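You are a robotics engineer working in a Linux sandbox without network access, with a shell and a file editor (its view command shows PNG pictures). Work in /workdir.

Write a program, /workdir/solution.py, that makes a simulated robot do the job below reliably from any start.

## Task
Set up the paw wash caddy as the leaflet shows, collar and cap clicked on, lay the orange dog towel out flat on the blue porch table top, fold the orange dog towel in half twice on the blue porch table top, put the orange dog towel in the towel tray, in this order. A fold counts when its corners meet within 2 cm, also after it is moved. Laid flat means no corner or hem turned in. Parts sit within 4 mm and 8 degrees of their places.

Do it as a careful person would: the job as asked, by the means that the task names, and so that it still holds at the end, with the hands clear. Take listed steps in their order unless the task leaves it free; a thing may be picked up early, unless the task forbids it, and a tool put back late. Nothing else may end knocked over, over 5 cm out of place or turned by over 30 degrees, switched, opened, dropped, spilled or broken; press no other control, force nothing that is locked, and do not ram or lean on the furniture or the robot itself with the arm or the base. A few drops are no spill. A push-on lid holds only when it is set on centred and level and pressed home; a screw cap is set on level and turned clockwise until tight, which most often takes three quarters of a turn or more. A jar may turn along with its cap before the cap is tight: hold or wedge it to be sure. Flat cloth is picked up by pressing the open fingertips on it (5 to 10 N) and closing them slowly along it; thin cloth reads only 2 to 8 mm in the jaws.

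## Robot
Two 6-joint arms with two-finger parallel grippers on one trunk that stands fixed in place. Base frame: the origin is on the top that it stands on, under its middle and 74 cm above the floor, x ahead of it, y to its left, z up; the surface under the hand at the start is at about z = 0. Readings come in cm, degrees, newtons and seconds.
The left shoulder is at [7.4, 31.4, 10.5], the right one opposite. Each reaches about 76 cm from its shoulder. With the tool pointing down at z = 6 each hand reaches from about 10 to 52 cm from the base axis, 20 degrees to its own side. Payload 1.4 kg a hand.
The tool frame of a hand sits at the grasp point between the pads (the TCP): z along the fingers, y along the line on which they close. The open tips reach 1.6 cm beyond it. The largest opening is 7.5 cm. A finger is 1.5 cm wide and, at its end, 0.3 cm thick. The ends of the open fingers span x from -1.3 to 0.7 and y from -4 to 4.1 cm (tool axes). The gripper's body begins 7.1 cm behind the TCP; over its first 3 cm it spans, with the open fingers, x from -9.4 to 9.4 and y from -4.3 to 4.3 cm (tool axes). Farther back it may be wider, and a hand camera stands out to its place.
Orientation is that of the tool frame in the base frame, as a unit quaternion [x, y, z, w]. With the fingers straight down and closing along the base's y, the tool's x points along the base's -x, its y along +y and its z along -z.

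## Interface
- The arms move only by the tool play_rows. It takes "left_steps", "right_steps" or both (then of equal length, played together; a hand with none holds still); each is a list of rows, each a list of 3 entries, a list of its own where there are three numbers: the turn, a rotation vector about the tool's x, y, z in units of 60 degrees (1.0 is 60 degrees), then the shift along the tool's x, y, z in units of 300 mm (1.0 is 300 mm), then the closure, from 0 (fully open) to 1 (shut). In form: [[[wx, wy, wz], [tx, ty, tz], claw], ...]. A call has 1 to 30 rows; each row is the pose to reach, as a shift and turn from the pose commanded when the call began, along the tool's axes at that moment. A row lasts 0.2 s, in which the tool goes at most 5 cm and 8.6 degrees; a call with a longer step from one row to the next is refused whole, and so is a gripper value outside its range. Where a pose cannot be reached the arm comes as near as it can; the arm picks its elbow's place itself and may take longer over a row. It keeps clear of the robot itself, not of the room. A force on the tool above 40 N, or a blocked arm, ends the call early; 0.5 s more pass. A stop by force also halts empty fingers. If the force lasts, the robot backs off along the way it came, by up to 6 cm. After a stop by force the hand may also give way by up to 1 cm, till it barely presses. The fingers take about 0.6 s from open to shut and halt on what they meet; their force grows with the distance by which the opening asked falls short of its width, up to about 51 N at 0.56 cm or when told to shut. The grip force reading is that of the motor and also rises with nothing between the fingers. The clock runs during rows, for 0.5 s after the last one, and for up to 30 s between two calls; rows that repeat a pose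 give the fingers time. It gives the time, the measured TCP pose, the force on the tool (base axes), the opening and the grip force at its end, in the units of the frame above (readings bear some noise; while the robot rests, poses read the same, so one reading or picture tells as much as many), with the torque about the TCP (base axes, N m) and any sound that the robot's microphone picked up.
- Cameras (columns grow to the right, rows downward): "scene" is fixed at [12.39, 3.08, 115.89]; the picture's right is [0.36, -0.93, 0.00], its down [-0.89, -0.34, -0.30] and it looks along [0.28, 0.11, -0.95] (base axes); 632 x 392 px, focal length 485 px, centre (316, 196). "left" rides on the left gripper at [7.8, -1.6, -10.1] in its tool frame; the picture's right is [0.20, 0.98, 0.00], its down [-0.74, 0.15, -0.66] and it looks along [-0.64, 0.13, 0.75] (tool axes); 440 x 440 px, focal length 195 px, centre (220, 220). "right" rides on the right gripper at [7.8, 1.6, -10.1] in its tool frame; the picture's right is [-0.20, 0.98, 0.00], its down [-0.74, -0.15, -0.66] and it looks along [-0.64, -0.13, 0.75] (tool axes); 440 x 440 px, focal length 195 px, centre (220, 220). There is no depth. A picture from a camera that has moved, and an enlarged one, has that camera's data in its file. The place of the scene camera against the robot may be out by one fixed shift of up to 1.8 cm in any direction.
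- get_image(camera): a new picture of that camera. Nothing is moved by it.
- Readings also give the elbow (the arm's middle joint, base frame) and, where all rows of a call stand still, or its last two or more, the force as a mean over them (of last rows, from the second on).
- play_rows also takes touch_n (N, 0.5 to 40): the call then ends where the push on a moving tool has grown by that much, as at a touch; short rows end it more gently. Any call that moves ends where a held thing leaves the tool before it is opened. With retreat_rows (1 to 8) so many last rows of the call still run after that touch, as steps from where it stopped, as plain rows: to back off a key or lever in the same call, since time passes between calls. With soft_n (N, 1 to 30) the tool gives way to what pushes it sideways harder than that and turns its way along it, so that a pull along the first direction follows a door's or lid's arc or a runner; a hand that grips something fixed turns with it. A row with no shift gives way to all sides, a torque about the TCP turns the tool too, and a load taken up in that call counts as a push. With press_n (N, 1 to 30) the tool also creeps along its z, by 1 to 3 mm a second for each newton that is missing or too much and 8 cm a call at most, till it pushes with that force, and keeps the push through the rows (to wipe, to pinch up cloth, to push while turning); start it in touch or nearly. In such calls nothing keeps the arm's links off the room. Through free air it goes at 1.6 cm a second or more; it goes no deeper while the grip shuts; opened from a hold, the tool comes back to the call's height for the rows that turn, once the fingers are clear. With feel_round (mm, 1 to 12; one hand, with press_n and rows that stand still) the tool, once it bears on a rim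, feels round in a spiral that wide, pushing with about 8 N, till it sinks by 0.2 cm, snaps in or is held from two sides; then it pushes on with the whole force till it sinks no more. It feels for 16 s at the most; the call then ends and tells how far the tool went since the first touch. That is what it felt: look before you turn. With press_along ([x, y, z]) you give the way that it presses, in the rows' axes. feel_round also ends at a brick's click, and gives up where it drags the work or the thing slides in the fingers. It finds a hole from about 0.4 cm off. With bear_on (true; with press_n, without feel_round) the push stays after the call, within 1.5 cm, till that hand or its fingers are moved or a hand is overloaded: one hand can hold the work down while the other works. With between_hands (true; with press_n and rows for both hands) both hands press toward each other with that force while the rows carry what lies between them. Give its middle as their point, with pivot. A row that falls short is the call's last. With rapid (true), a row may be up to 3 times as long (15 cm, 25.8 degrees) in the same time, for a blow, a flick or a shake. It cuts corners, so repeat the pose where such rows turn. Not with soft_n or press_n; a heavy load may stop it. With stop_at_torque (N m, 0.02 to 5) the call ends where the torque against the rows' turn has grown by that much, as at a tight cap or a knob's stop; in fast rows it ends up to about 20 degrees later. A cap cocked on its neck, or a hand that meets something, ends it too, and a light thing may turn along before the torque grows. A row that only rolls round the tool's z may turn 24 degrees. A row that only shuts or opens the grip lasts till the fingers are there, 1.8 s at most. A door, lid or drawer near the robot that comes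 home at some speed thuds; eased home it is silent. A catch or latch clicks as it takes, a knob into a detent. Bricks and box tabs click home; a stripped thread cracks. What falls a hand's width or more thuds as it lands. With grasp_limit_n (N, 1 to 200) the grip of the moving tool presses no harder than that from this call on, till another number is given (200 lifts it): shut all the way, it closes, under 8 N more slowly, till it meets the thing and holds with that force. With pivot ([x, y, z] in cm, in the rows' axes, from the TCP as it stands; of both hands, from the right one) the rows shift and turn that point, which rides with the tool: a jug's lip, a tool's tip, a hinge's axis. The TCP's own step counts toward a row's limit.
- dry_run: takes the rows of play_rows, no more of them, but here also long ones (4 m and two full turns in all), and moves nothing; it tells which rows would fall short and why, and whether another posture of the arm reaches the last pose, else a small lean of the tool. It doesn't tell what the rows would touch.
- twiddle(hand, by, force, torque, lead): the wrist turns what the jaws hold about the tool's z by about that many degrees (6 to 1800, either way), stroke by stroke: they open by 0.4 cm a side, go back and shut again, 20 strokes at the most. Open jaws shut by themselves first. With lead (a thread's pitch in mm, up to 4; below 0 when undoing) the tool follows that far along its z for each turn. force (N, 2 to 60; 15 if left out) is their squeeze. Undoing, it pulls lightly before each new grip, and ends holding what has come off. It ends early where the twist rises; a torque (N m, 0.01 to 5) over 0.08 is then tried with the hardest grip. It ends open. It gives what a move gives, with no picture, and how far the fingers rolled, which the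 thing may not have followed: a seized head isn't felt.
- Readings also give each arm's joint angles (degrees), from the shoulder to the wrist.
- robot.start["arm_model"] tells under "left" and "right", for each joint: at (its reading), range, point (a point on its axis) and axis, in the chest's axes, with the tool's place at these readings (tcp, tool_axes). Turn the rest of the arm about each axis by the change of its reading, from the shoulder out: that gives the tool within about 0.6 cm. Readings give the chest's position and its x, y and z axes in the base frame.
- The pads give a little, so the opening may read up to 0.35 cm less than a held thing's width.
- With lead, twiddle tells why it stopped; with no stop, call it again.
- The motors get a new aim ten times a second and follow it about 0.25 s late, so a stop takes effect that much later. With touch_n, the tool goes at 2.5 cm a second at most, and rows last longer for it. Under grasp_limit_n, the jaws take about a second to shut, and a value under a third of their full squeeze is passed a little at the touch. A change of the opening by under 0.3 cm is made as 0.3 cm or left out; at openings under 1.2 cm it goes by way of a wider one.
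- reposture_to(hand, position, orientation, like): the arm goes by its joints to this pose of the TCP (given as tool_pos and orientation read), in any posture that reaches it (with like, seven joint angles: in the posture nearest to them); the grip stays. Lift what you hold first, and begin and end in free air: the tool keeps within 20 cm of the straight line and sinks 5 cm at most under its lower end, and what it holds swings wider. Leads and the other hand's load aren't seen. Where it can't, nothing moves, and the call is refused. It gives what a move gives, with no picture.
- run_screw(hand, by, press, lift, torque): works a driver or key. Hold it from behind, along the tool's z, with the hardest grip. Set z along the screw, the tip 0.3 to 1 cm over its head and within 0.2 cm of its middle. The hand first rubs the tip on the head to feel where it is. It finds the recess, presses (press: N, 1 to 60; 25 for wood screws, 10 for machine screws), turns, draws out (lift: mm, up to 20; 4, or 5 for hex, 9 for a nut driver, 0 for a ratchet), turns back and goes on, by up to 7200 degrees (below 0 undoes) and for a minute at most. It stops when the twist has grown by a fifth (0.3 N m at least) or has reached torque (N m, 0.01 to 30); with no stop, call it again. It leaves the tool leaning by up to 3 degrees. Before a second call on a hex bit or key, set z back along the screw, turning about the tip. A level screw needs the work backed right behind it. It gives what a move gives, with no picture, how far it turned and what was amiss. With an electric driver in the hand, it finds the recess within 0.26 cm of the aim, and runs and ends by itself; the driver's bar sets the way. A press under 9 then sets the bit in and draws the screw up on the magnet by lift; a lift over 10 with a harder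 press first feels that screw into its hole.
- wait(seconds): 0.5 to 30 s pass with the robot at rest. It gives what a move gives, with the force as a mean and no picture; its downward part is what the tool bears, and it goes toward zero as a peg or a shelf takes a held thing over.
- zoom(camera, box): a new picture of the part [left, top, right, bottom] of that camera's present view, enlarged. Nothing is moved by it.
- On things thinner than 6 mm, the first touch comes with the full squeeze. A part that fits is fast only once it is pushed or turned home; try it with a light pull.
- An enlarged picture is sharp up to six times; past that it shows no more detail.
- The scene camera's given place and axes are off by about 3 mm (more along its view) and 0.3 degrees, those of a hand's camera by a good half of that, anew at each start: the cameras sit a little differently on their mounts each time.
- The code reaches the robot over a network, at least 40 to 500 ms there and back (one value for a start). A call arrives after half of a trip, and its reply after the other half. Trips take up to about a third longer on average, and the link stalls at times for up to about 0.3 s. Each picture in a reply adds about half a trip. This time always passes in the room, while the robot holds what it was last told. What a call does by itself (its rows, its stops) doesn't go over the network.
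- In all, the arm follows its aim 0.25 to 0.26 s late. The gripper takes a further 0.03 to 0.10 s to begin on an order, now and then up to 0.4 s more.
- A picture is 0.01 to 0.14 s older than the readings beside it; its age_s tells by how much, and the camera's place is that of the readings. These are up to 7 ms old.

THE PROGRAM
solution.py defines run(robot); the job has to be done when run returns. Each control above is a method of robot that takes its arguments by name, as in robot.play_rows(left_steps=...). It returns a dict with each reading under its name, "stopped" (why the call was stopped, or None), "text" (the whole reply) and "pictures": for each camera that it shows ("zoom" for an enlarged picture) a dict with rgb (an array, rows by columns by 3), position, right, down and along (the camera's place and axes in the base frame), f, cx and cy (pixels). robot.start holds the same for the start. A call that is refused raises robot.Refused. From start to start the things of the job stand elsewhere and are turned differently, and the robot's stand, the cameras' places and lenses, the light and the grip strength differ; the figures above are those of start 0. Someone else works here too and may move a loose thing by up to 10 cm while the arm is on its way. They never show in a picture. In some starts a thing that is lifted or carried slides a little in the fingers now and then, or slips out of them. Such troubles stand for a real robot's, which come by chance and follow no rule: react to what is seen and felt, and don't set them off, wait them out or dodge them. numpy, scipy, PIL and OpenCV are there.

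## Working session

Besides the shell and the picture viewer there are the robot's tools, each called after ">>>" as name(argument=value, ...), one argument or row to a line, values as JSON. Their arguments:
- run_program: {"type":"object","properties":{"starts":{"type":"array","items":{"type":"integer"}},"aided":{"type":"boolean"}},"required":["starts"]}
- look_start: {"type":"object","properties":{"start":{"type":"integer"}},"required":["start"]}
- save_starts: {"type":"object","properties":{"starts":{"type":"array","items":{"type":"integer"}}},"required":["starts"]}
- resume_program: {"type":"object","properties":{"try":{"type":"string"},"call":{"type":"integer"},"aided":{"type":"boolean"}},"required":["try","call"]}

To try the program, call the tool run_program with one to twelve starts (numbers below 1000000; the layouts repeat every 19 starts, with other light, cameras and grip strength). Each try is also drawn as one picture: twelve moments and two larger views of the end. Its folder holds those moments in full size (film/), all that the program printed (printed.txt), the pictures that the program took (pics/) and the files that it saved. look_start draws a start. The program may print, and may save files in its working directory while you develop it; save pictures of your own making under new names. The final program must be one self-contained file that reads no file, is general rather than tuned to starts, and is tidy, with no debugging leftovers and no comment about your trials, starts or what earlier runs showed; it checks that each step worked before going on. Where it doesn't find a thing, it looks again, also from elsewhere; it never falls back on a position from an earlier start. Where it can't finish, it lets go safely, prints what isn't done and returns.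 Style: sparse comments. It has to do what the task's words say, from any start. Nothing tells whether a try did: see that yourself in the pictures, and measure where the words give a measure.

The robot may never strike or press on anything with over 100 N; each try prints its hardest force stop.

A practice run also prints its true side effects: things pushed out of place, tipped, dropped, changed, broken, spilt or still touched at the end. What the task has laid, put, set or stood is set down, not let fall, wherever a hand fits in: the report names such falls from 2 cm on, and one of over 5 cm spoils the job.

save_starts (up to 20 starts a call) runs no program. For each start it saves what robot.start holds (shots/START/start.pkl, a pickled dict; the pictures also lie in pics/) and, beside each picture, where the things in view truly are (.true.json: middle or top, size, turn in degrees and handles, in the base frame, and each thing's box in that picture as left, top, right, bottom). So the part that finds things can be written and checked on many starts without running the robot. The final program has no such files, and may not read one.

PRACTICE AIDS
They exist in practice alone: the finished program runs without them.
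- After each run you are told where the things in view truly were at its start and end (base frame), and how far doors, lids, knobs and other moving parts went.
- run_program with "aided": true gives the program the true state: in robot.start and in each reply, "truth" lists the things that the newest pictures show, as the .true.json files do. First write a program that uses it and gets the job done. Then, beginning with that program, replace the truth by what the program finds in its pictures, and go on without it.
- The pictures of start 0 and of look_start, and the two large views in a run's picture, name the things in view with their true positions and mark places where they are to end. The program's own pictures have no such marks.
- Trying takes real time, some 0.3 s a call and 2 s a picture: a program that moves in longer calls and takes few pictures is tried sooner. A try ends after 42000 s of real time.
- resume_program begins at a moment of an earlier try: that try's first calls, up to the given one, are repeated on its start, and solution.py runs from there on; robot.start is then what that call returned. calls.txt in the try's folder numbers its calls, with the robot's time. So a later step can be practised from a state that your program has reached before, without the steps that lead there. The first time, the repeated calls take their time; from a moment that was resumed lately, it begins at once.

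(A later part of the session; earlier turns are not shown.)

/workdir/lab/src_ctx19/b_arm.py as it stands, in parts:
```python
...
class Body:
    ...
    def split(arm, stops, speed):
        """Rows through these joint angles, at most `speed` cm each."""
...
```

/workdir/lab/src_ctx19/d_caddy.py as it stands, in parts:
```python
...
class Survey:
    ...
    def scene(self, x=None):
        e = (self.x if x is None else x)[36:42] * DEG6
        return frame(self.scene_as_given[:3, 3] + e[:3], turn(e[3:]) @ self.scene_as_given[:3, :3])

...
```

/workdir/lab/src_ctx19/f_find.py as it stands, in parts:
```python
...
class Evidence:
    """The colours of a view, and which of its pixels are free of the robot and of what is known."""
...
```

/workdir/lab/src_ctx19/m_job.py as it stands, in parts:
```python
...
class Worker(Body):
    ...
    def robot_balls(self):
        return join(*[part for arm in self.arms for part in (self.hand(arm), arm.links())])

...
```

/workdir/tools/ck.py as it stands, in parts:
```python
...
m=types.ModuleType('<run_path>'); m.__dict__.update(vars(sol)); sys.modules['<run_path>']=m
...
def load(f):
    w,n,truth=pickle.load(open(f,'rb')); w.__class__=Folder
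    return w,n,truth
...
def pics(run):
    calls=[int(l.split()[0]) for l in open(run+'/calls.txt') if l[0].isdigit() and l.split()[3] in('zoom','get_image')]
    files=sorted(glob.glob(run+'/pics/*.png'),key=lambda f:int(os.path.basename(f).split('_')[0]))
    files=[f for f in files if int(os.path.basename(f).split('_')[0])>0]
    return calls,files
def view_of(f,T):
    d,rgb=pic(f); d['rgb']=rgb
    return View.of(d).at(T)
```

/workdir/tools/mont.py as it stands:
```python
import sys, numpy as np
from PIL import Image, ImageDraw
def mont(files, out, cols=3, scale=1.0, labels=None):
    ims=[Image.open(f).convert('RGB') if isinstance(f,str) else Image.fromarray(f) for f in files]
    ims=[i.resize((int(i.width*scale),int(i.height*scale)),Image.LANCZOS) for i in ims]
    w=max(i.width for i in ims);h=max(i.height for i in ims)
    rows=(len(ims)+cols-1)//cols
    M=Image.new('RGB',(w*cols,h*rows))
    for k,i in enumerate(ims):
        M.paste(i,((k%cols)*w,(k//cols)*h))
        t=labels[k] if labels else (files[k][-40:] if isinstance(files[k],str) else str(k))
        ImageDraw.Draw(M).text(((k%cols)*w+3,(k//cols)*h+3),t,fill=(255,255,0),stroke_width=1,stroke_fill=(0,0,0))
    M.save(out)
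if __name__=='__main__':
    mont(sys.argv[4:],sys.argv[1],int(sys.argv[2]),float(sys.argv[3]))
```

```bash
cd /workdir && for d in runs/038_* runs/043_* runs/042_* runs/041_*; do [ -f $d/log.txt ] && awk -v d=$(basename $d) '/\] grip /{g=$NF} /TOWEL quarter/{getline; q=$0} /TOWEL tray/{getline; sub(/.*\] +A-B/,"A-B",q); t=$0; sub(/^\[[^]]*\] +/,"",t); print d, "g", g; print "   Q", q; print "   T", t}' $d/log.txt; done | head -90
```

```text
038_start38 g 0.44
   Q A-B [ 0.6 -0.9] D-C [-1.  -0.9] B-C [ 0.1 -0.1] A-D [ 1.7 -0.1] max 1.7
   T A-B [ 0.4 -1. ] D-C [-11.  -13.3] B-C [-13.  -13.8] A-D [-1.6 -1.5] max 19.44
038_start42 g 0.21
   Q A-B [  3.3 -14.4] D-C [0.1 0.5] B-C [-5.1 17. ] A-D [-1.9  2.1] max 17.75
   T A-B [-13.6  -0.2] D-C [ 1.8 -0.5] B-C [16.9  0.2] A-D [1.5 0.5] max 16.9
038_start45 g 0.43
   Q A-B [-0.3  1. ] D-C [0.5 0.7] B-C [-0.8  0.4] A-D [-1.6  0.7] max 1.78
   T A-B [ 0.3 -0.3] D-C [5.9 8.9] B-C [-1.1  0.7] A-D [-6.7 -8.5] max 10.82
038_start47 g 0.44
   Q A-B [0.6 1.2] D-C [-0.2  1.6] B-C [ 1.4 -0.1] A-D [ 2.2 -0.5] max 2.33
   T A-B [0.3 1.5] D-C [ 1.6 -0.5] B-C [ 1.4 -1.4] A-D [0.1 0.6] max 1.98
043_start44 g 0.53
   Q A-B [-0.3  1.8] D-C [0.3 0.7] B-C [-0.7  2.5] A-D [-1.3  3.6] max 4.41
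   T A-B [ 2.1 -0.2] D-C [ 1.8 -1.3] B-C [3.  0.2] A-D [3.3 1.3] max 5.1
043_start46 g 0.42
   Q A-B [ 0.6 -1.4] D-C [ 0.  -0.5] B-C [-1.1  1.5] A-D [-0.5  0.6] max 2.28
   T A-B [-1.9 -0.4] D-C [-0.2  0.4] B-C [1.5 2. ] A-D [-0.2  1.2] max 2.5
043_start50 g 0.42
   Q A-B [-0.4  1.6] D-C [0.2 0.6] B-C [1.  1.9] A-D [0.4 2.9] max 3.55
   T A-B [1.  1.3] D-C [ 1.4 -0.4] B-C [ 2.1 -1.3] A-D [1.7 0.4] max 3.1
043_start52 g 0.47
   Q A-B [0.  0.7] D-C [0.1 1. ] B-C [0.7 0.1] A-D [ 0.6 -0.2] max 1.08
   T A-B [2.9 6.2] D-C [ 0.7 -1.4] B-C [ 0.4 -1.3] A-D [2.6 6.3] max 6.84
043_start53 g 0.48
   Q A-B [-0.2  0.9] D-C [-1.8  0.5] B-C [ 0.9 -0.2] A-D [2.5 0.2] max 2.79
   T A-B [2.  0.8] D-C [0.2 2. ] B-C [ 0.5 -1.4] A-D [ 2.3 -2.6] max 3.47
042_start38 g 
   Q 
   T A-B [-0.7  0.4] D-C [-0.1  1.2] B-C [ 0.  -0.1] A-D [-0.6 -0.9] max 1.3
041_start38 g 1.16
   Q 
   T A-B [-0.7  0.3] D-C [-1.8  1.1] B-C [-1.1 -0.8] A-D [ 0.  -1.6] max 2.11
```

```bash
cd /workdir && grep -E "folded\?" runs/145_start162/log.txt | sed -E 's/\[\[.*\]\] //' | head -14; echo; grep -hE "folded\?" runs/145_start1{54,55,56,58,59,60,61,63,64}/log.txt | awk '{print $NF}' | sort -n | tr '\n' ' '; echo; grep -E "flat\?|FAILED|edge" runs/145_start165/log.txt | cut -c1-200 | head -40
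```

```text
[513 t=922 r=1353] folded? [ 0.2   0.1  -0.07 -0.35] 0.93 ledge 3.9
[581 t=1055 r=1546] folded? [ 0.76 -0.37 -0.45  0.14] 0.926 ledge 2.2
[926 t=1891 r=3152] folded? [-0.03 -0.01 -0.37 -0.34] 0.914 ledge 3.1
[1286 t=2823 r=4496] folded? [ 0.69 -0.18 -0.2   0.34] 0.918 ledge 4.2
[1397 t=3070 r=4881] folded? [ 0.75 -0.14  0.12  0.1 ] 0.931 ledge 3.3
[1570 t=3468 r=5572] folded? [ 0.75 -0.31  0.01 -0.14] 0.928 ledge 4.7
[1635 t=3601 r=5794] folded? [ 0.75 -0.26 -1.05  0.15] 0.922 ledge 2.4
[1842 t=4076 r=6666] folded? [ 0.21 -0.25  0.18 -0.37] 0.93 ledge 5.3
[1910 t=4208 r=6851] folded? [ 0.91 -1.23 -0.38 -0.11] 0.935 ledge 3.5
[2147 t=4796 r=7840] folded? [-0.13 -2.18 -0.1   0.23] 0.908 ledge 3.8
[2365 t=5370 r=8907] folded? [ 0.76 -0.43  0.03  0.16] 0.944 ledge 3.7
[2516 t=5730 r=9477] folded? [ 0.94  0.09 -0.06 -0.31] 0.933 ledge 2.7
[2763 t=6349 r=10547] folded? [ 0.63 -0.88 -0.09  0.3 ] 0.926 ledge 3.4

0.5 0.6 0.6 0.7 0.7 0.8 0.8 0.8 0.8 0.9 1.0 1.0 1.1 1.2 1.2 1.2 1.2 1.2 1.2 1.2 1.2 1.2 1.3 1.3 1.3 1.4 1.4 1.5 1.5 1.5 1.5 1.5 1.5 1.5 1.5 1.5 1.5 1.5 1.5 1.5 1.5 1.6 1.6 1.7 1.7 1.7 1.7 1.7 1.8 1.8 1.8 1.8 1.8 1.8 1.8 1.8 1.8 1.8 1.9 2.0 2.0 2.0 2.0 2.0 2.0 2.0 2.0 2.1 2.1 2.1 2.1 2.1 2.1 2.1 2.1 2.1 2.1 2.1 2.1 2.1 2.2 2.2 2.2 2.2 2.2 2.2 2.2 2.2 2.2 2.2 2.2 2.2 2.4 2.4 2.4 2.6 2.6 2.6 2.7 2.9 2.9 3.0 3.2 3.2 3.3 3.3 4.1 4.1 4.3 4.7 5.4 6.8 7.0 7.1 
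[47 t=81 r=89] FAILED washer a part was moved
[343 t=560 r=590] edge 19.0 [21.5  -2.06  0.  ]
[783 t=1778 r=2337] FAILED the fingers missed the towel
[1022 t=2441 r=3239] FAILED the towel slipped out of the fingers
[1051 t=2519 r=3363] FAILED play_rows was refused: row 1 steps farther than a row can; nothing moved
[1180 t=2899 r=3911] flat? [[27.5, 19.5], [54.2, 17.6], [52.7, -21.4], [25.8, -21.0]] [-0.48 -0.42 -2.35 -0.77] 1.71 9 0.56 0.967
[1514 t=3821 r=5225] flat? [[27.1, 19.3], [53.9, 17.4], [53.0, -21.8], [27.5, -21.9]] [-1.87 -0.45 -2.17 -0.23] 0.81 9 0.5 0.964
[1566 t=3968 r=5445] flat? [[27.5, 19.8], [54.2, 17.5], [52.8, -21.9], [26.3, -21.6]] [-0.81 -0.49 -2.03  0.04] 1.52 9 0.54 0.975
[1592 t=4049 r=5591] flat? [[27.1, 19.7], [53.9, 17.6], [52.7, -21.7], [25.5, -21.3]] [-0.5  -0.15 -2.04 -0.34] 1.46 9 0.73 0.975
[1645 t=4200 r=5815] flat? [[30.6, 19.6], [56.7, 16.8], [52.6, -23.2], [26.1, -21.4]] [-1.05 -0.75 -1.22 -0.11] 0.2 0.43 0.38 0.976
[1672 t=4279 r=5926] flat? [[27.2, 19.0], [54.0, 17.4], [53.5, -21.7], [27.7, -21.6]] [-1.56 -0.42 -2.26 -0.82] 0.57 9 0.59 0.959
```

```bash
cd /workdir && grep -vE "travel|sight " runs/145_start157/log.txt | tail -42 | cut -c1-220; grep -B1 -A1 "stowed?" runs/145_start160/log.txt | grep stowed | cut -c1-200
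```

```text
[146 t=180 r=225] at grasp [ 0.2  -0.07  0.16] 0.7323281682679745
[147 t=181 r=226] grip 3.69 3.8 40.6
[148 t=181 r=226] gripped [-0.05 -0.02  0.04] [-0.08 -0.49] 0.69 0.2 [-0.13 -0.28  0.16]
[150 t=183 r=229] held soap [-0.54 -0.03 -2.54] [-5.2  -0.11] [0.43 0.59 0.73] true [-0.09 -0.15  0.52]
[152 t=187 r=234] held soap [-0.25  0.06  0.01] [ 2.15 -0.27] [0.64 0.61 0.58] true [ 0.12 -0.02  0.6 ]
[153 t=187 r=235] seat [ 0.13 -0.03  0.1 ] 0.94
[155 t=190 r=238] held soap [ 0.31 -0.01 -0.32] [-5.48 -0.03] [0.65 0.69 0.79] true [-0.2  -0.13  0.43]
[156 t=190 r=242] seat [-0.15 -0.07  0.25] 0.96
[156 t=190 r=242] hover [ 0.14  0.06 -0.11] [ 0.46 -0.13]
[156 t=190 r=242] FAILED soap the left hand cannot reach [51. 26. 14.]
[159 t=196 r=247]    reply play_rows stopped in row 4 (left hand): the held thing left the tool; the commanded pose is now the measured one {'stopped in row 4 (left hand)': 'the held thing left the tool; the commanded po
[159 t=196 r=247] STOPPED Traceback (most recent call last):
  File "solution.py", line 2236, in assemble
    self.put(name)
    ~~~~~~~~^^^^^^
  File "solution.py", line 2113, in put
    self.arrive(arm, tool(start, behind, lean), UP)
    ~~~~~~~~~~~^^^^^^^^^^^^^^^^^^^^^^^^^^^^^^^^^^^^
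  File "solution.py", line 581, in arrive
    back, goal = self.line(arm, [shifted(T, away), T], 99)[-2:]
                 ~~~~~~~~~^^^^^^^^^^^^^^^^^^^^^^^^^^^^^^^^
  File "solution.py", line 557, in line
    raise Failed(f'the {arm.side} hand cannot reach {np.round(T[:3, 3])}')
<run_path>.Failed: the left hand cannot reach [51. 26. 14.]

During handling of the above exception, another exception occurred:

Traceback (most recent call last):
  File "solution.py", line 2961, in run
    worker.assemble()
    ~~~~~~~~~~~~~~~^^
  File "solution.py", line 2247, in assemble
    self.recover()
    ~~~~~~~~~~~~^^
  File "solution.py", line 2219, in recover
    self.park([arm], PARTS_AREA)
    ~~~~~~~~~^^^^^^^^^^^^^^^^^^^
  File "solution.py", line 1523, in park
    raise Failed(f"the {arm.side} hand was stopped on its way: {reply['stopped']}")
<run_path>.Failed: the left hand was stopped on its way: stopped in row 4 (left hand): the held thing left the tool; the commanded pose is now the measured one

[1220 t=2486 r=4204] stowed? 0.9961464354527938 358.60499999999996 [[29.7, -24.8], [54.1, -24.8], [54.1, -41.0], [29.7, -41.0]]
[1460 t=2987 r=5018] stowed? 1.0 324.63 [[29.0, -25.3], [53.3, -24.5], [53.9, -40.8], [29.5, -41.6]]
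[2188 t=4714 r=8486] stowed? 0.9906716417910447 371.9475 [[28.4, -25.8], [53.6, -24.4], [54.5, -41.1], [29.3, -42.5]]
[2424 t=5239 r=9478] stowed? 1.0 304.56 [[29.1, -26.2], [51.6, -27.0], [51.1, -43.0], [28.5, -42.3]]
```

```bash
cd /workdir && ls runs/145_start165/d*sheet.jpg | wc -l; python3 tools/mont.py v/m.jpg 8 0.65 $(ls runs/145_start165/d*sheet.jpg | head -56); grep -E "\] towel \[" runs/145_start165/log.txt | sed -E 's/.*open ([0-9.]+).*/\1/' | tr '\n' ' '
```

```text
50
0.29 0.52 0.88 0.97 0.99 0.98 0.97 0.97 0.98 0.93 0.99 0.98 0.58 0.98 0.94 0.98 0.94 0.96 1.0 0.98 0.99 0.98 0.92 0.91 0.97 0.3 0.27 0.34 0.85 0.98 0.98 0.98 0.99 1.0 0.99 1.0 0.97 1.0 0.58 0.99 0.98 0.99 0.98 0.97 0.98 0.97 1.0 0.98 0.97 0.98 
```

View /workdir/v/m.jpg

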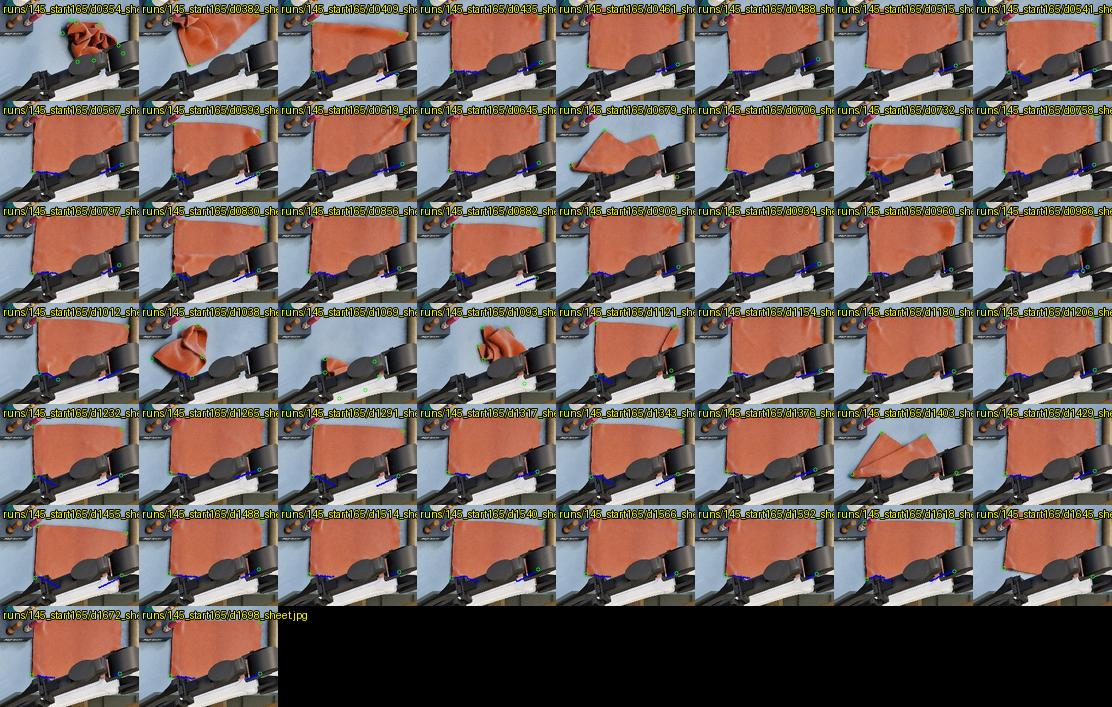

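```bash
cd /workdir && awk '$1=="[462"||$1=="[463"{p=0} $1=="[449"{p=1} p' runs/145_start165/log.txt | cut -c1-160; ls runs/145_start165/pics | head -5; ls runs/145_start165/pics | wc -l; cat tools/ck.py; sed -n 1,75p src/f_find.py
```

```text
000_left.json
000_left.png
000_right.json
000_right.png
000_scene.json
934
import sys, types, pickle, json, glob, os
sys.path.insert(0,'/workdir/tools')
import sol
from sol import *
from PIL import Image
m=types.ModuleType('<run_path>'); m.__dict__.update(vars(sol)); sys.modules['<run_path>']=m
m.Lab=Folder
def load(f):
    w,n,truth=pickle.load(open(f,'rb')); w.__class__=Folder
    return w,n,truth
def pic(f):
    d=json.load(open(f[:-4]+'.json'))
    return d,np.array(Image.open(f).convert('RGB'))
def pics(run):
    calls=[int(l.split()[0]) for l in open(run+'/calls.txt') if l[0].isdigit() and l.split()[3] in('zoom','get_image')]
    files=sorted(glob.glob(run+'/pics/*.png'),key=lambda f:int(os.path.basename(f).split('_')[0]))
    files=[f for f in files if int(os.path.basename(f).split('_')[0])>0]
    return calls,files
def view_of(f,T):
    d,rgb=pic(f); d['rgb']=rgb
    return View.of(d).at(T)
# Hue (degrees), its spread, least saturation and the range of brightness, all against the table top.
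COLOURS = {'teal': (176, 16, 0.42, -2.4, 0.2), 'lime': (253, 14, 0.5, -2.0, 0.5), 'pink': (18, 14, 0.42, -1.9, 0.3),
           'amber': (300, 13, 0.42, -1.4, 0.4), 'wood': (312, 12, 0.38, -2.4, -0.3), 'wax': (293, 18, 0.18, -0.7, 0.7),
           'towel': (331, 10, 0.6, -2.8, 0.2)}
TABLE_TINT = vec(-0.17, 0.14)


def tints(rgb, blur=0.7):
    L = np.log(blurred(rgb, blur) + 4)
    return np.dstack([L[..., 0] - L[..., 1], L[..., 2] - L[..., 1], L.mean(2)])


def table_tone(view, blockers):
    """The tints of the bare table top in this view."""
    X = np.array([(x, y, 0) for x in range(24, 58) for y in range(-22, 68)], float)
    uv = view.project(X)
    t = sample(tints(view.rgb), uv[view.inside(uv) & ~hidden(view, X, blockers)])
    t = t[(np.abs(t[:, :2] - TABLE_TINT).max(1) < 0.3) & (t[:, 2] > np.median(t[:, 2]) - 0.15)]
    if len(t) < 20:
        raise Failed('the table top is not in view')
    return np.median(t[t[:, 1] - t[:, 0] >= np.percentile(t[:, 1] - t[:, 0], 30)], 0)


def ramp(v, lo, hi):
    return np.clip((v - lo) / (hi - lo), 0, 1)


def colour_maps(rgb, table, names=None):
    """How well each pixel fits each colour, from 0 to 1."""
    t = tints(rgb) - np.float32(np.r_[table[:2] - TABLE_TINT, table[2]])
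    a, b, light = t[..., 0], t[..., 1], t[..., 2]
    hue, strength = np.degrees(np.arctan2(b, a)), np.hypot(a, b)
    maps = {name: np.exp(-(wrap(hue - h) / (1.3 * spread)) ** 4) * ramp(strength, 0.6 * least, least)
            * ramp(light, lo - 0.3, lo) * ramp(light, hi + 0.3, hi)
            for name, (h, spread, least, lo, hi) in COLOURS.items() if names is None or name in names}
    if 'wood' in maps:
        maps['wood'] *= 1 - 0.8 * cv2.dilate(cv2.erode(maps['towel'], np.ones((3, 3))), np.ones((5, 5)))
    pale = ramp(np.hypot(a - 0.03, b + 0.04), 0.24, 0.14) * ramp(b - a, 0.2, 0.08)
    maps['white'] = pale * ramp(light, -1.3, -0.9)
    maps['label'] = ramp(np.hypot(a - 0.1, b + 0.13), 0.35, 0.2) * ramp(light, -1.4, -1.0)
    if 'wax' in maps:
        maps['wax'] = np.maximum(maps['wax'], ramp(light, -0.1, 0.1) * ramp(b, 0.0, -0.05) * ramp(strength, 0.4, 0.3))
    maps['red'] = ramp(a, 0.18, 0.46) * ramp(b, 0.15, 0.0)
    maps['lit'] = ramp(light, -2.0, -1.6)
    maps['bristle'] = ramp(np.hypot(a - 0.05, b + 0.15), 0.35, 0.2) * ramp(light, -0.1, -0.4) * ramp(light, -2.2, -1.8)
    return {name: m.astype(np.float32) for name, m in maps.items()}


def silhouette(view, part, T, grow=0.0):
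    """Convex outline of a part in the picture."""
    P = np.vstack([ring(r + grow, z + grow * np.sign(z - 1), 14)[0] for r, z in zip(part.r[:-1], part.z[:-1])])
    return cv2.convexHull(np.clip(view.project(apply(T, P)), -3000, 3000).astype(np.int32))


class Evidence:
    """The colours of a view, and which of its pixels are free of the robot and of what is known."""

    def __init__(self, view, table, blockers):
        self.view, self.maps = view, colour_maps(view.rgb, table)
        self.free = np.ones(view.rgb.shape[:2], np.float32)
        depth = (blockers[0] - view.eye) @ view.T[:3, 2]
        for uv, far, r in zip(view.project(blockers[0]), depth, blockers[1]):
            if far > r + 0.5 and np.abs(uv).max() < 3000:
                cv2.circle(self.free, (int(uv[0]), int(uv[1])), int(view.f * r / far + 1), 0, -1)
        self.free[[0, -1]], self.free[:, [0, -1]] = 0, 0

    def explain(self, part, T):
        if (T[:3, 3] - self.view.eye) @ self.view.T[:3, 2] > 4:
            cv2.fillConvexPoly(self.free, silhouette(self.view, part, T, 0.25), 0)

    def rate(self, part, R, spots):
        """For the part, turned by R, at each of these spots: how well it fits, and how much of it shows."""
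        view = self.view
        P, N, area, colours = part.skin
        W = spots[:, None] + P @ R.T
```

```bash
cd /workdir && awk '{n=substr($1,2)+0} n>=449&&n<=462' runs/145_start165/log.txt | cut -c1-160; cat > tools/pc.py <<'EOF'
import sys; sys.path.insert(0,'/workdir/tools')
import glob,os
run=glob.glob('/workdir/runs/'+sys.argv[1])[0]
calls=[int(l.split()[0]) for l in open(run+'/calls.txt') if l[0].isdigit() and l.split()[3] in('zoom','get_image')]
files=sorted(glob.glob(run+'/pics/*.png'),key=lambda f:int(os.path.basename(f).split('_')[0]))
files=[f for f in files if int(os.path.basename(f).split('_')[0])>0]
print(*[f for c,f in zip(calls,files) if int(sys.argv[2])<=c<=int(sys.argv[3])])
EOF
python3 tools/mont.py v/m.jpg 3 0.7 $(python3 tools/pc.py 145_start165 449 462)
```

```text
[451 t=876 r=1077] travel left [42.17 11.07 16.67] height None room 8.9 2.0
[453 t=884 r=1081] travel left [41.4   9.46 16.67] height None room 9.5 2.0
[455 t=886 r=1083] travel left [ 3.03 46.74 22.  ] height None room 9.0 2.0
[456 t=892 r=1086] travel right [ 40.44 -16.56  16.67] height None room 9.5 2.0
[458 t=895 r=1088] travel right [ 34.84 -11.45  16.66] height None room 9.3 2.0
[460 t=897 r=1090] travel right [ 29.98 -30.    22.  ] height None room 10.7 2.0
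[461 t=901 r=1092] towel [[28.5, 19.7, 0.5], [55.8, 17.7, 0.6], [50.9, -22.6, 0.3], [27.0, -21.8, 0.4]] open 0.99 top 1.9
[461 t=901 r=1095] pair 4.3 [56.05 16.75  0.  ] [ 52.15 -23.3    0.  ] 40.2394396084236 outward
[461 t=901 r=1095] travel left [53.49 14.58 10.68] height 15 room 3.5 2.0
```

View /workdir/v/m.jpg

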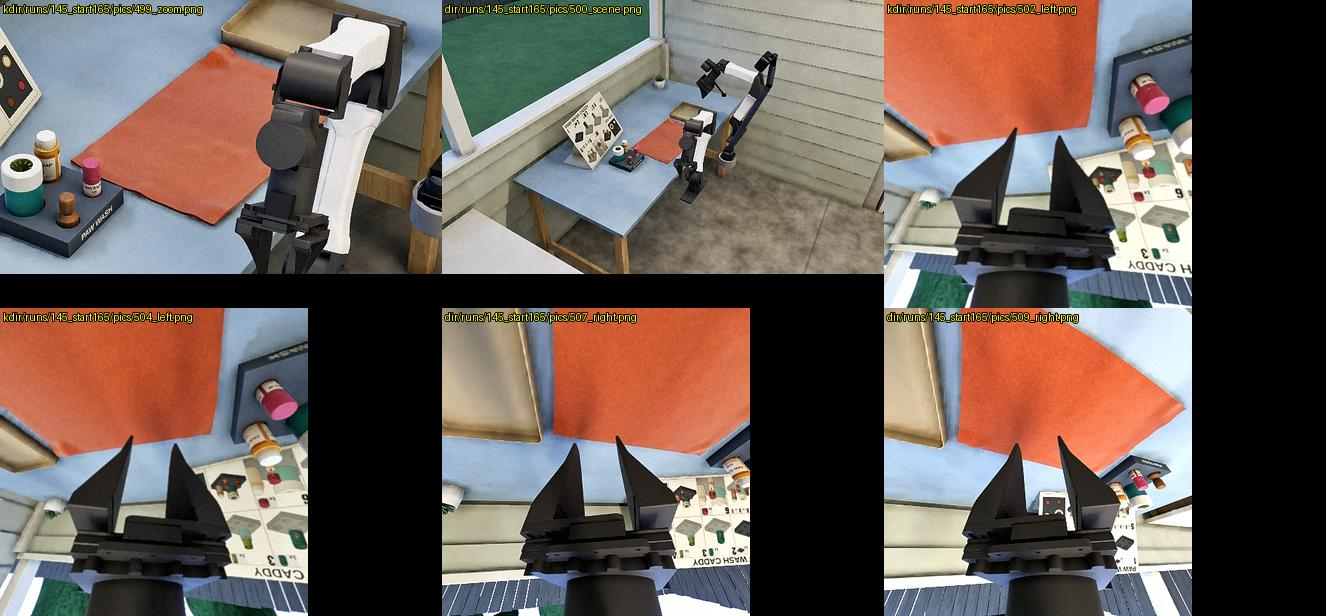

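```bash
cd /workdir && grep -E "TOWEL (half|quarter)|folded\?|FAILED" runs/145_start162/log.txt | cut -c1-170 | head -16; python3 tools/mont.py v/m.jpg 3 0.8 runs/145_start162/d0513_towel_half.jpg runs/145_start162/d1842_towel_half.jpg $(ls runs/145_start162/d*_towel_quarter.jpg | sed -n '3p;5p') runs/145_start160/d2189_towel_tray.jpg runs/145_start160/d1221_towel_tray.jpg
```

```text
[513 t=922 r=1353] TOWEL half [[35.9, 19.4, 0.3], [36.0, 17.7, 1.6], [35.7, -22.3, 1.6], [36.1, -22.0, 0.4]] top 2.0
[513 t=922 r=1353] folded? [[22.8, 19.4], [36.6, 18.9], [36.2, -22.4], [22.9, -22.2]] [ 0.2   0.1  -0.07 -0.35] 0.93 ledge 3.9
[513 t=922 r=1353] FAILED the fold is not straight
[581 t=1055 r=1546] TOWEL half [[36.4, 17.8, 1.3], [36.5, 19.3, 0.9], [36.9, -21.4, 0.4], [36.4, -21.7, 1.7]] top 2.0
[581 t=1055 r=1546] folded? [[23.4, 20.1], [36.7, 19.2], [37.1, -21.7], [23.3, -22.1]] [ 0.76 -0.37 -0.45  0.14] 0.926 ledge 2.2
[636 t=1152 r=1664] TOWEL quarter [[35.2, 0.1, 1.7], [36.5, 1.8, 2.4], [35.9, 0.2, 0.3], [35.5, 0.0, 1.2]] top 4.5
[636 t=1152 r=1664] FAILED the fold is not straight
[926 t=1891 r=3152] TOWEL half [[35.2, 19.3, 0.6], [35.5, 18.2, 1.2], [36.2, -22.0, 1.1], [36.2, -21.6, 0.6]] top 1.7
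[926 t=1891 r=3152] folded? [[22.2, 19.4], [35.9, 19.2], [36.6, -21.9], [23.3, -22.0]] [-0.03 -0.01 -0.37 -0.34] 0.914 ledge 3.1
[981 t=1989 r=3269] TOWEL quarter [[37.8, 2.1, 2.0], [38.2, 0.6, 1.4], [37.8, 0.5, 0.9], [37.5, 0.7, 0.3]] top 3.5
[981 t=1989 r=3269] FAILED the fold is not straight
[1286 t=2823 r=4496] TOWEL half [[36.1, -21.1, 0.4], [36.4, -21.3, 1.2], [35.4, 18.8, 1.0], [35.1, 19.9, 0.7]] top 2.0
[1286 t=2823 r=4496] folded? [[22.3, 19.9], [35.8, 20.0], [37.0, -21.2], [23.1, -22.1]] [ 0.69 -0.18 -0.2   0.34] 0.918 ledge 4.2
[1286 t=2823 r=4496] FAILED the fold is not straight
[1397 t=3070 r=4881] TOWEL half [[35.7, -21.7, 1.2], [35.7, -21.4, 0.4], [36.2, 20.0, 0.3], [36.5, 18.4, 1.1]] top 1.9
[1397 t=3070 r=4881] folded? [[23.4, 20.4], [36.8, 19.5], [36.2, -22.0], [22.5, -21.7]] [ 0.75 -0.14  0.12  0.1 ] 0.931 ledge 3.3
```

View /workdir/v/m.jpg

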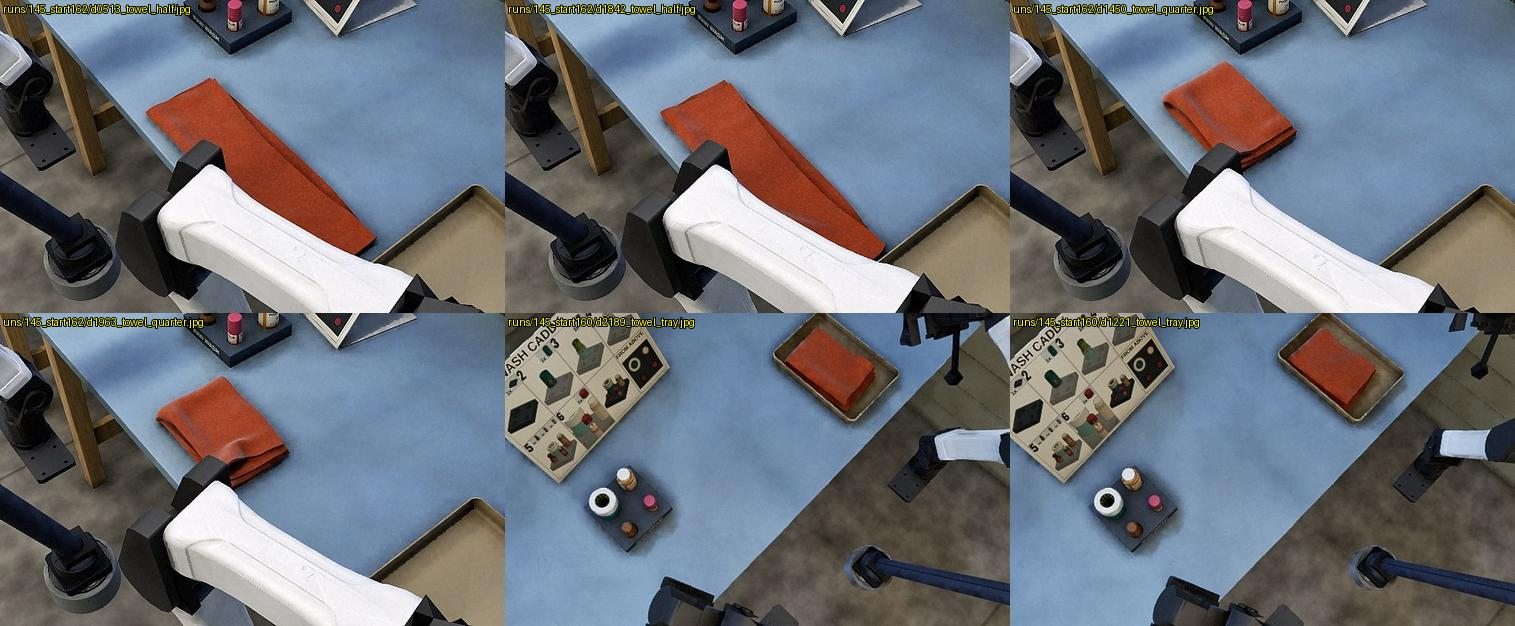

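```bash
cd /workdir && awk '{n=substr($1,2)+0} n>=973&&n<=982' runs/145_start162/log.txt | cut -c1-160; python3 tools/mont.py v/m.jpg 4 0.7 $(python3 tools/pc.py 145_start162 973 980) runs/145_start162/d0980_sheet.jpg $(python3 tools/pc.py 145_start160 2182 2188); grep -h "edge " runs/145_*/log.txt | grep -v ledge
```

```text
[973 t=1976 r=3250] placed [-0.05 -0.05 -0.4 ]
[974 t=1976 r=3250] TOWEL down [[36.2, 3.9, 5.0], [37.4, 2.5, 4.6], [37.8, 0.5, 1.1], [37.7, 0.7, 0.5]] top 5.0
[975 t=1982 r=3262] release tilt 19.0279905775895
[977 t=1985 r=3265] travel left [30.   30.01 22.  ] height None room 8.3 2.0
[978 t=1988 r=3267] travel right [ 12.21 -53.17  22.  ] height None room 10.8 2.0
[980 t=1989 r=3268] towel [[37.8, 2.1, 2.0], [38.2, 0.6, 1.4], [37.8, 0.5, 0.9], [37.5, 0.7, 0.3]] open 0.27 top 3.5
[981 t=1989 r=3269] TOWEL quarter [[37.8, 2.1, 2.0], [38.2, 0.6, 1.4], [37.8, 0.5, 0.9], [37.5, 0.7, 0.3]] top 3.5
[981 t=1989 r=3269]    A-B [-0.4  1.5] D-C [-0.3  0.2] B-C [0.4 0.1] A-D [0.3 1.4] max 1.6
[981 t=1989 r=3269] FAILED the fold is not straight
[981 t=1989 r=3269] travel left [30.   30.01 22.  ] height None room 10.7 2.0
[982 t=1991 r=3269] travel right [ 12.21 -53.17  22.  ] height None room 10.8 2.0
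[320 t=407 r=466] edge 19.5 [22.   -1.59  0.  ]
[314 t=393 r=449] edge 19.0 [21.5  -1.26  0.  ]
[329 t=418 r=495] edge 20.5 [23.   -1.04  0.  ]
[310 t=385 r=445] edge 20.0 [22.5  -1.26  0.  ]
[312 t=442 r=477] edge 19.5 [22.   -0.97  0.  ]
[308 t=424 r=465] edge 19.75 [22.25 -0.95  0.  ]
[327 t=419 r=480] edge 19.75 [22.25 -1.26  0.  ]
[300 t=412 r=481] edge 19.25 [21.75 -1.3   0.  ]
[345 t=478 r=535] edge 19.25 [21.75 -1.66  0.  ]
[310 t=389 r=452] edge 19.5 [22.   -0.97  0.  ]
[343 t=560 r=590] edge 19.0 [21.5  -2.06  0.  ]
```

View /workdir/v/m.jpg

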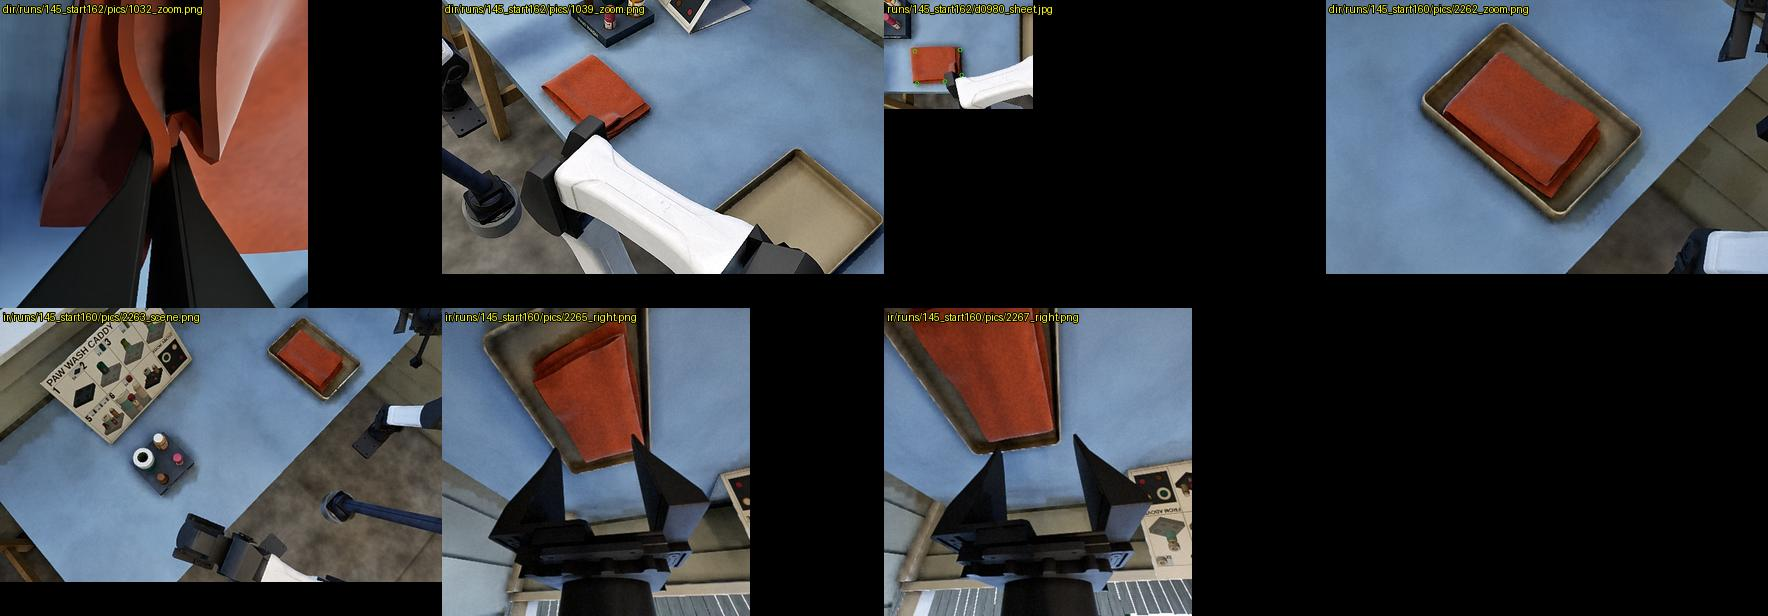

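```bash
cd /workdir && cat src/b_arm.py
```

```text
JOINTS = [0, 1, 3, 4, 5, 6]
DRAG = vec(0.18, 1.0, 0.7, 0.7, 0.5, 0.45)
STIFFNESS = np.radians([80, 80, 80, 10, 10, 10])
RUN_UP = vec(0.5, 0.9, 0.9, 1.0, 0.9, 1.0)
OPEN = 7.5
DEG6 = vec(1, 1, 1, *np.radians([1, 1, 1]))


class Arm:
    """Kinematics and state of one arm. `errors` holds base shift, joint offsets and camera shift."""

    def __init__(self, side, start):
        self.side = side
        self.out = 1 if side == 'left' else -1
        m = start['arm_model'][side]
        chest = np.array(start['chest position'], float)
        self.zero = np.array(m['at'], float)[JOINTS]
        self.range = np.array(m['range'], float)[JOINTS]
        self.points = np.array(m['point'], float)[JOINTS] + chest
        self.axes = unit(np.array(m['axis'], float)[JOINTS])
        self.tool = frame(m['tcp'] + chest, Rotation.from_matrix(np.array(m['tool_axes']).T).as_matrix())
        self.base = self.points[0] * [1, 1, 0]
        self.errors = np.zeros(18)
        self.claw = 0.0
        self.lag = np.array([-DRAG, DRAG])
        self.update(start)
        self.aim = self.q.copy()
        self.synced = False
        self.mount = inv(self.read) @ View.of(start['pictures'][side]).T

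    def update(self, reply):
        s = self.side
        self.read = frame(reply[s + '_tool_pos'], Rotation.from_quat(reply[s + '_orientation']).as_matrix())
        rounded = np.array(reply[s + '_joint angles'], float)[JOINTS]
        exact = self.solve(self.read, rounded)
        self.q = rounded if exact is None else (rounded + exact) / 2
        self.force = np.array(reply[s + '_contact_force'], float)
        self.opening = reply[s + '_opening']

    def chain(self, q):
        R, t, points, axes = np.eye(3), np.zeros(3), [], []
        for point, axis, a in zip(self.points, self.axes, np.radians(q - self.zero)):
            points.append(R @ point + t)
            axes.append(R @ axis)
            Q = turn(axis * a)
            R, t = R @ Q, R @ (point - Q @ point) + t
        return frame(t, R) @ self.tool, np.array(points), np.array(axes)

    def solve(self, T, q):
        q = np.array(q, float)
        for _ in range(20):
            now, points, axes = self.chain(q)
            e = np.r_[T[:3, 3] - now[:3, 3], 20 * turn_of(T[:3, :3] @ now[:3, :3].T)]
            if np.abs(e).max() < 2e-3:
                return q
            J = np.vstack([np.cross(axes, now[:3, 3] - points).T, 20 * axes.T])
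            step = np.linalg.solve(J.T @ J + 0.05 * np.eye(6), J.T @ e)
            q += np.degrees(step * min(1, 0.5 / np.abs(step).max()))
        return None

    def stand(self, errors):
        return frame(self.base, np.eye(3)) @ twist(errors[:6] * DEG6) @ frame(-self.base, np.eye(3))

    def pose(self, q=None, errors=None):
        """Where the tool truly is at these readings."""
        errors = self.errors if errors is None else errors
        return self.stand(errors) @ self.chain((self.q if q is None else q) + errors[6:12])[0]

    def lens(self, errors=None):
        return self.mount @ twist((self.errors if errors is None else errors)[12:] * DEG6)

    def camera(self, q=None, errors=None):
        return self.pose(q, errors) @ self.lens(errors)

    def ik(self, T, near=None, margin=3.5):
        """Readings at which the tool truly has this pose, or None."""
        if near is None:
            bearing = heading(T[:3, 3] - self.base)
            near = vec(self.axes[0, 2] * bearing, 30, 85, 45, 90, 0)
            for roll in (0, 70, -70):
                q = self.ik(T, near + [0, 0, 0, 0, 0, roll], margin)
                if q is not None:
                    return q
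            return None
        q = self.solve(inv(self.stand(self.errors)) @ T, near + self.errors[6:12])
        if q is None:
            return None
        q -= self.errors[6:12]
        return q if (q > self.range[:, 0] + margin).all() and (q < self.range[:, 1] - margin).all() else None

    def trail(self, way):
        """How far each joint stays behind its aim when it moves this way (1 or -1)."""
        return np.where(way > 0, self.lag[1], self.lag[0])

    def learn(self, way):
        """Takes the present lag as that of the joints that have just come this way (0: unknown)."""
        lag = np.clip(self.aim - self.q, -2.5 * DRAG - 0.3, 2.5 * DRAG + 0.3)
        change = np.where(way == 0, 0, lag - self.trail(way))
        self.lag = self.lag + change * np.where([way < 0, way > 0], 1.0, 0.5)
        middle = self.lag.mean(0)
        half = np.clip((self.lag[1] - self.lag[0]) / 2, 0.6 * DRAG, 1.6 * DRAG)
        middle = np.where(way == 0, middle, lag - way * half)
        self.lag = np.array([middle - half, middle + half])

    def jacobian(self, q, point):
        """Shift (cm) and turn (degrees) of a point of the room that rides with the tool, per degree."""
        _, points, axes = self.chain(q + self.errors[6:12])
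        stand = self.stand(self.errors)
        axes = axes @ stand[:3, :3].T
        return np.vstack([np.radians(1) * np.cross(axes, point - apply(stand, points)).T, axes.T])

    def strain(self, q, point, force):
        """How far the aim has to lie beyond q for the tool to exert this force at that point."""
        return self.jacobian(q, point)[:3].T @ force / np.radians(100) / STIFFNESS

    def bearing(self, p):
        return heading(p - self.base)

    def links(self, q=None):
        """Balls (centres, radii) that wrap the arm up to the wrist."""
        P = apply(self.stand(self.errors), self.chain((self.q if q is None else q) + self.errors[6:12])[1])
        P[0, 2] = 0
        balls = [(a + t * (b - a), r) for a, b, r in zip(P[:-1], P[1:], (5, 5, 6, 4.5, 4.5))
                 for t in np.linspace(0, 1, int(np.linalg.norm(b - a) / 3) + 2)]
        return np.array([c for c, _ in balls]), np.array([r for _, r in balls], float)


def hand_shape(opening):
    """Balls (centres in tool axes, radii) that wrap the fingers and the gripper's body."""
    balls = []
    for z in np.arange(1.2, -6.1, -0.8):
        thick = np.interp(-z, [-1.6, 5.5], [0.2, 1.15])
        heel = np.interp(-z, [-1.6, 2.5, 4, 5.2], [-1.1, -5, -6.5, -9.4])
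        for x in np.linspace(0.5 - thick, heel + thick, int((0.5 - heel) / 1.2) + 2):
            balls += [(x, s * (opening / 2 + thick), z, thick + 0.15) for s in (1, -1)]
    balls += [(x, y, -7.4, 1.4) for x in np.linspace(-8.2, -0.6, 5) for y in np.linspace(-4, 4, 5)]
    balls += [(-4.4, 0, z, 3.3) for z in (-10, -13, -16)]
    balls = np.array(balls)
    return balls[:, :3], balls[:, 3]


def hand_balls(arm, opening):
    centres, radii = hand_shape(opening)
    eye = arm.mount[:3, 3] - 1.1 * arm.mount[:3, 2]
    rod = [eye + t * (vec(-2, 0, -12) - eye) for t in (0, 0.25, 0.45, 0.65, 0.85)]
    return np.vstack([centres, rod]), np.r_[radii, 1.9, 1, 1, 1, 1]


class Body:
    """Both arms, moved through rows that are worked out in joint angles."""

    def __init__(self, robot):
        self.robot = robot
        self.left, self.right = Arm('left', robot.start), Arm('right', robot.start)
        self.arms = (self.left, self.right)
        self.heard = ''

    def call(self, name, **args):
        try:
            reply = getattr(self.robot, name)(**args)
        except self.robot.Refused as why:
            raise Failed(f'{name} was refused: {why}')
        for arm in self.arms:
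            if arm.side + '_tool_pos' in reply:
                arm.update(reply)
        self.heard += str(reply.get('heard', ''))
        dbg_call(self, name, args, reply)  #DBG
        return reply

    def sync(self, arm):
        """After a stop the commanded pose is unknown: command one outright."""
        aim = np.clip(arm.aim, arm.range[:, 0] + 2, arm.range[:, 1] - 2)
        T = arm.chain(aim)[0]
        try:
            self.call('reposture_to', hand=arm.side, position=T[:3, 3].tolist(),
                      orientation=Rotation.from_matrix(T[:3, :3]).as_quat().tolist(),
                      like=np.insert(arm.q, 2, 0).tolist())
        except Failed as why:
            dbg('no sync', why)  #DBG
            return
        arm.aim, arm.synced = aim, True

    def play(self, paths, claws=None, **options):
        """paths: {arm: joint angles, one set a row}. Returns the last reply; ends at a stop."""
        n = max(len(p) for p in paths.values())
        claws = {arm: np.atleast_1d((claws or {}).get(arm, arm.claw)) for arm in paths}
        for first in range(0, n, 30):
            args, ends = dict(options), {}
            for arm, path in paths.items():
                part, shut = ([rows[min(k, len(rows) - 1)] for k in range(first, min(n, first + 30))]
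                              for rows in (path, claws[arm]))
                back = inv(arm.chain(arm.aim)[0])
                steps = [back @ arm.chain(q)[0] for q in part]
                args[arm.side + '_steps'] = [[(np.degrees(turn_of(D[:3, :3])) / 60).tolist(),
                                              (D[:3, 3] / 30).tolist(), float(c)] for D, c in zip(steps, shut)]
                ends[arm] = np.array(part[-1]), shut[-1]
            reply = self.call('play_rows', **args)
            for arm in paths:
                arm.aim, arm.claw = ends[arm]
            short = any('out of reach' in key for key in reply)
            if reply['stopped'] or short or 'press_n' in options:
                for arm in paths:
                    arm.aim, arm.synced = arm.q.copy(), False
                reply['stopped'] = reply['stopped'] or (short and 'out of reach') or None
                break
        return reply

    @staticmethod
    def split(arm, stops, speed):
        """Rows through these joint angles, at most `speed` cm each."""
        rows, last = [], arm.aim
        for q in stops:
            poses = [arm.chain(x)[0] for x in np.linspace(last, q, 7)]
            far, angle = 6 * np.max([gap(*pair) for pair in zip(poses, poses[1:])], 0)
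            swing = np.abs(q - last).max()
            n = int(max(far / speed, angle / min(6.0, 3 * speed), swing / min(5.0, 3 * speed))) + 1
            rows += [last + (q - last) * k / n for k in range(1, n + 1)]
            last = q
        return rows

    @staticmethod
    def line(arm, poses, step=2.0, begin=None):
        """Joint angles along straight lines through true poses."""
        q = arm.q if begin is None else begin
        last, out = arm.pose(q), []
        for T in poses:
            far, angle = gap(last, T)
            n = int(max(far / step, angle / 6)) + 1
            for k in range(1, n + 1):
                q = arm.ik(blend(last, T, k / n), q, margin=2.5 if k == n else 0.5)
                if q is None:
                    raise Failed(f'the {arm.side} hand cannot reach {np.round(T[:3, 3])}')
                out.append(q)
            last = T
        return out

    @staticmethod
    def lead(arm, path):
        """Adds to a path what each joint needs to overcome its friction."""
        out, last, ahead = [], arm.q, np.clip(arm.aim - arm.q, *arm.lag)
        for q in path:
            ahead = np.clip(ahead + 12 * DRAG * (q - last), *arm.lag)
            out.append(np.clip(q + ahead, arm.range[:, 0] + 1.2, arm.range[:, 1] - 1.2))
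            last = q
        return out

    def follow(self, arm, path, speed=3.0, claw=None, **options):
        rows = self.split(arm, self.lead(arm, path), speed)
        return self.play({arm: rows}, None if claw is None else {arm: claw}, **options)

    def move(self, arm, *poses, speed=3.0, claw=None, **options):
        return self.follow(arm, self.line(arm, poses, 0.8 * speed), speed, claw, **options)

    def arrive(self, arm, T, away):
        """Backs off toward `away` and comes to T in one run of every joint, so that their lag repeats."""
        back, goal = self.line(arm, [shifted(T, away), T], 99)[-2:]
        way = np.where(goal >= back, 1, -1)
        back = goal - way * np.maximum(np.abs(goal - back), RUN_UP)
        aims = [back + arm.trail(np.where(way * (back - arm.q) < 0, -way, way)), back + arm.trail(way), goal + arm.trail(way)]
        rows = self.split(arm, aims[:1], 1.5) + aims[:1] + [aims[1] + t * (aims[2] - aims[1]) for t in (0.25, 0.5, 0.75, 1, 1, 1)]
        reply = self.play({arm: rows})
        if not reply['stopped']:
            arm.learn(way)
        return reply

    def grip(self, arm, width, rows=3, **options):
        return self.play({arm: [arm.aim] * rows}, {arm: float(np.clip(1 - width / OPEN, 0, 1))}, **options)
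```

```bash
cd /workdir && cat > /tmp/arm.py <<'EOF'
import sys; sys.path.insert(0,'/workdir/tools')
from ck import *
out=[]
for run,ck,call in (('145_start162','ck_quarter_981',980),('145_start165','ck_spread_461',449),('145_start165','ck_spread_461',450),('145_start160','ck_tray_2189',2183)):
    R='/workdir/runs/'+run; w=load(f'{R}/{ck}.pkl')[0]
    calls,files=pics(R); f=[f for c,f in zip(calls,files) if c>=call][0]
    v=view_of(f,w.survey.scene())
    e=Evidence(v,w.tables['scene'],w.robot_balls())
    im=v.rgb.copy(); cv2.drawContours(im,cv2.findContours(np.uint8(e.free<.5),cv2.RETR_LIST,cv2.CHAIN_APPROX_NONE)[0],-1,(0,255,0),1); out.append(im)
Image.fromarray(np.vstack([np.hstack(out[:2]),np.hstack(out[2:])])).save('/workdir/v/m.jpg')
EOF
cd /tmp && python3 /tmp/arm.py
```

```text
(no output)
```

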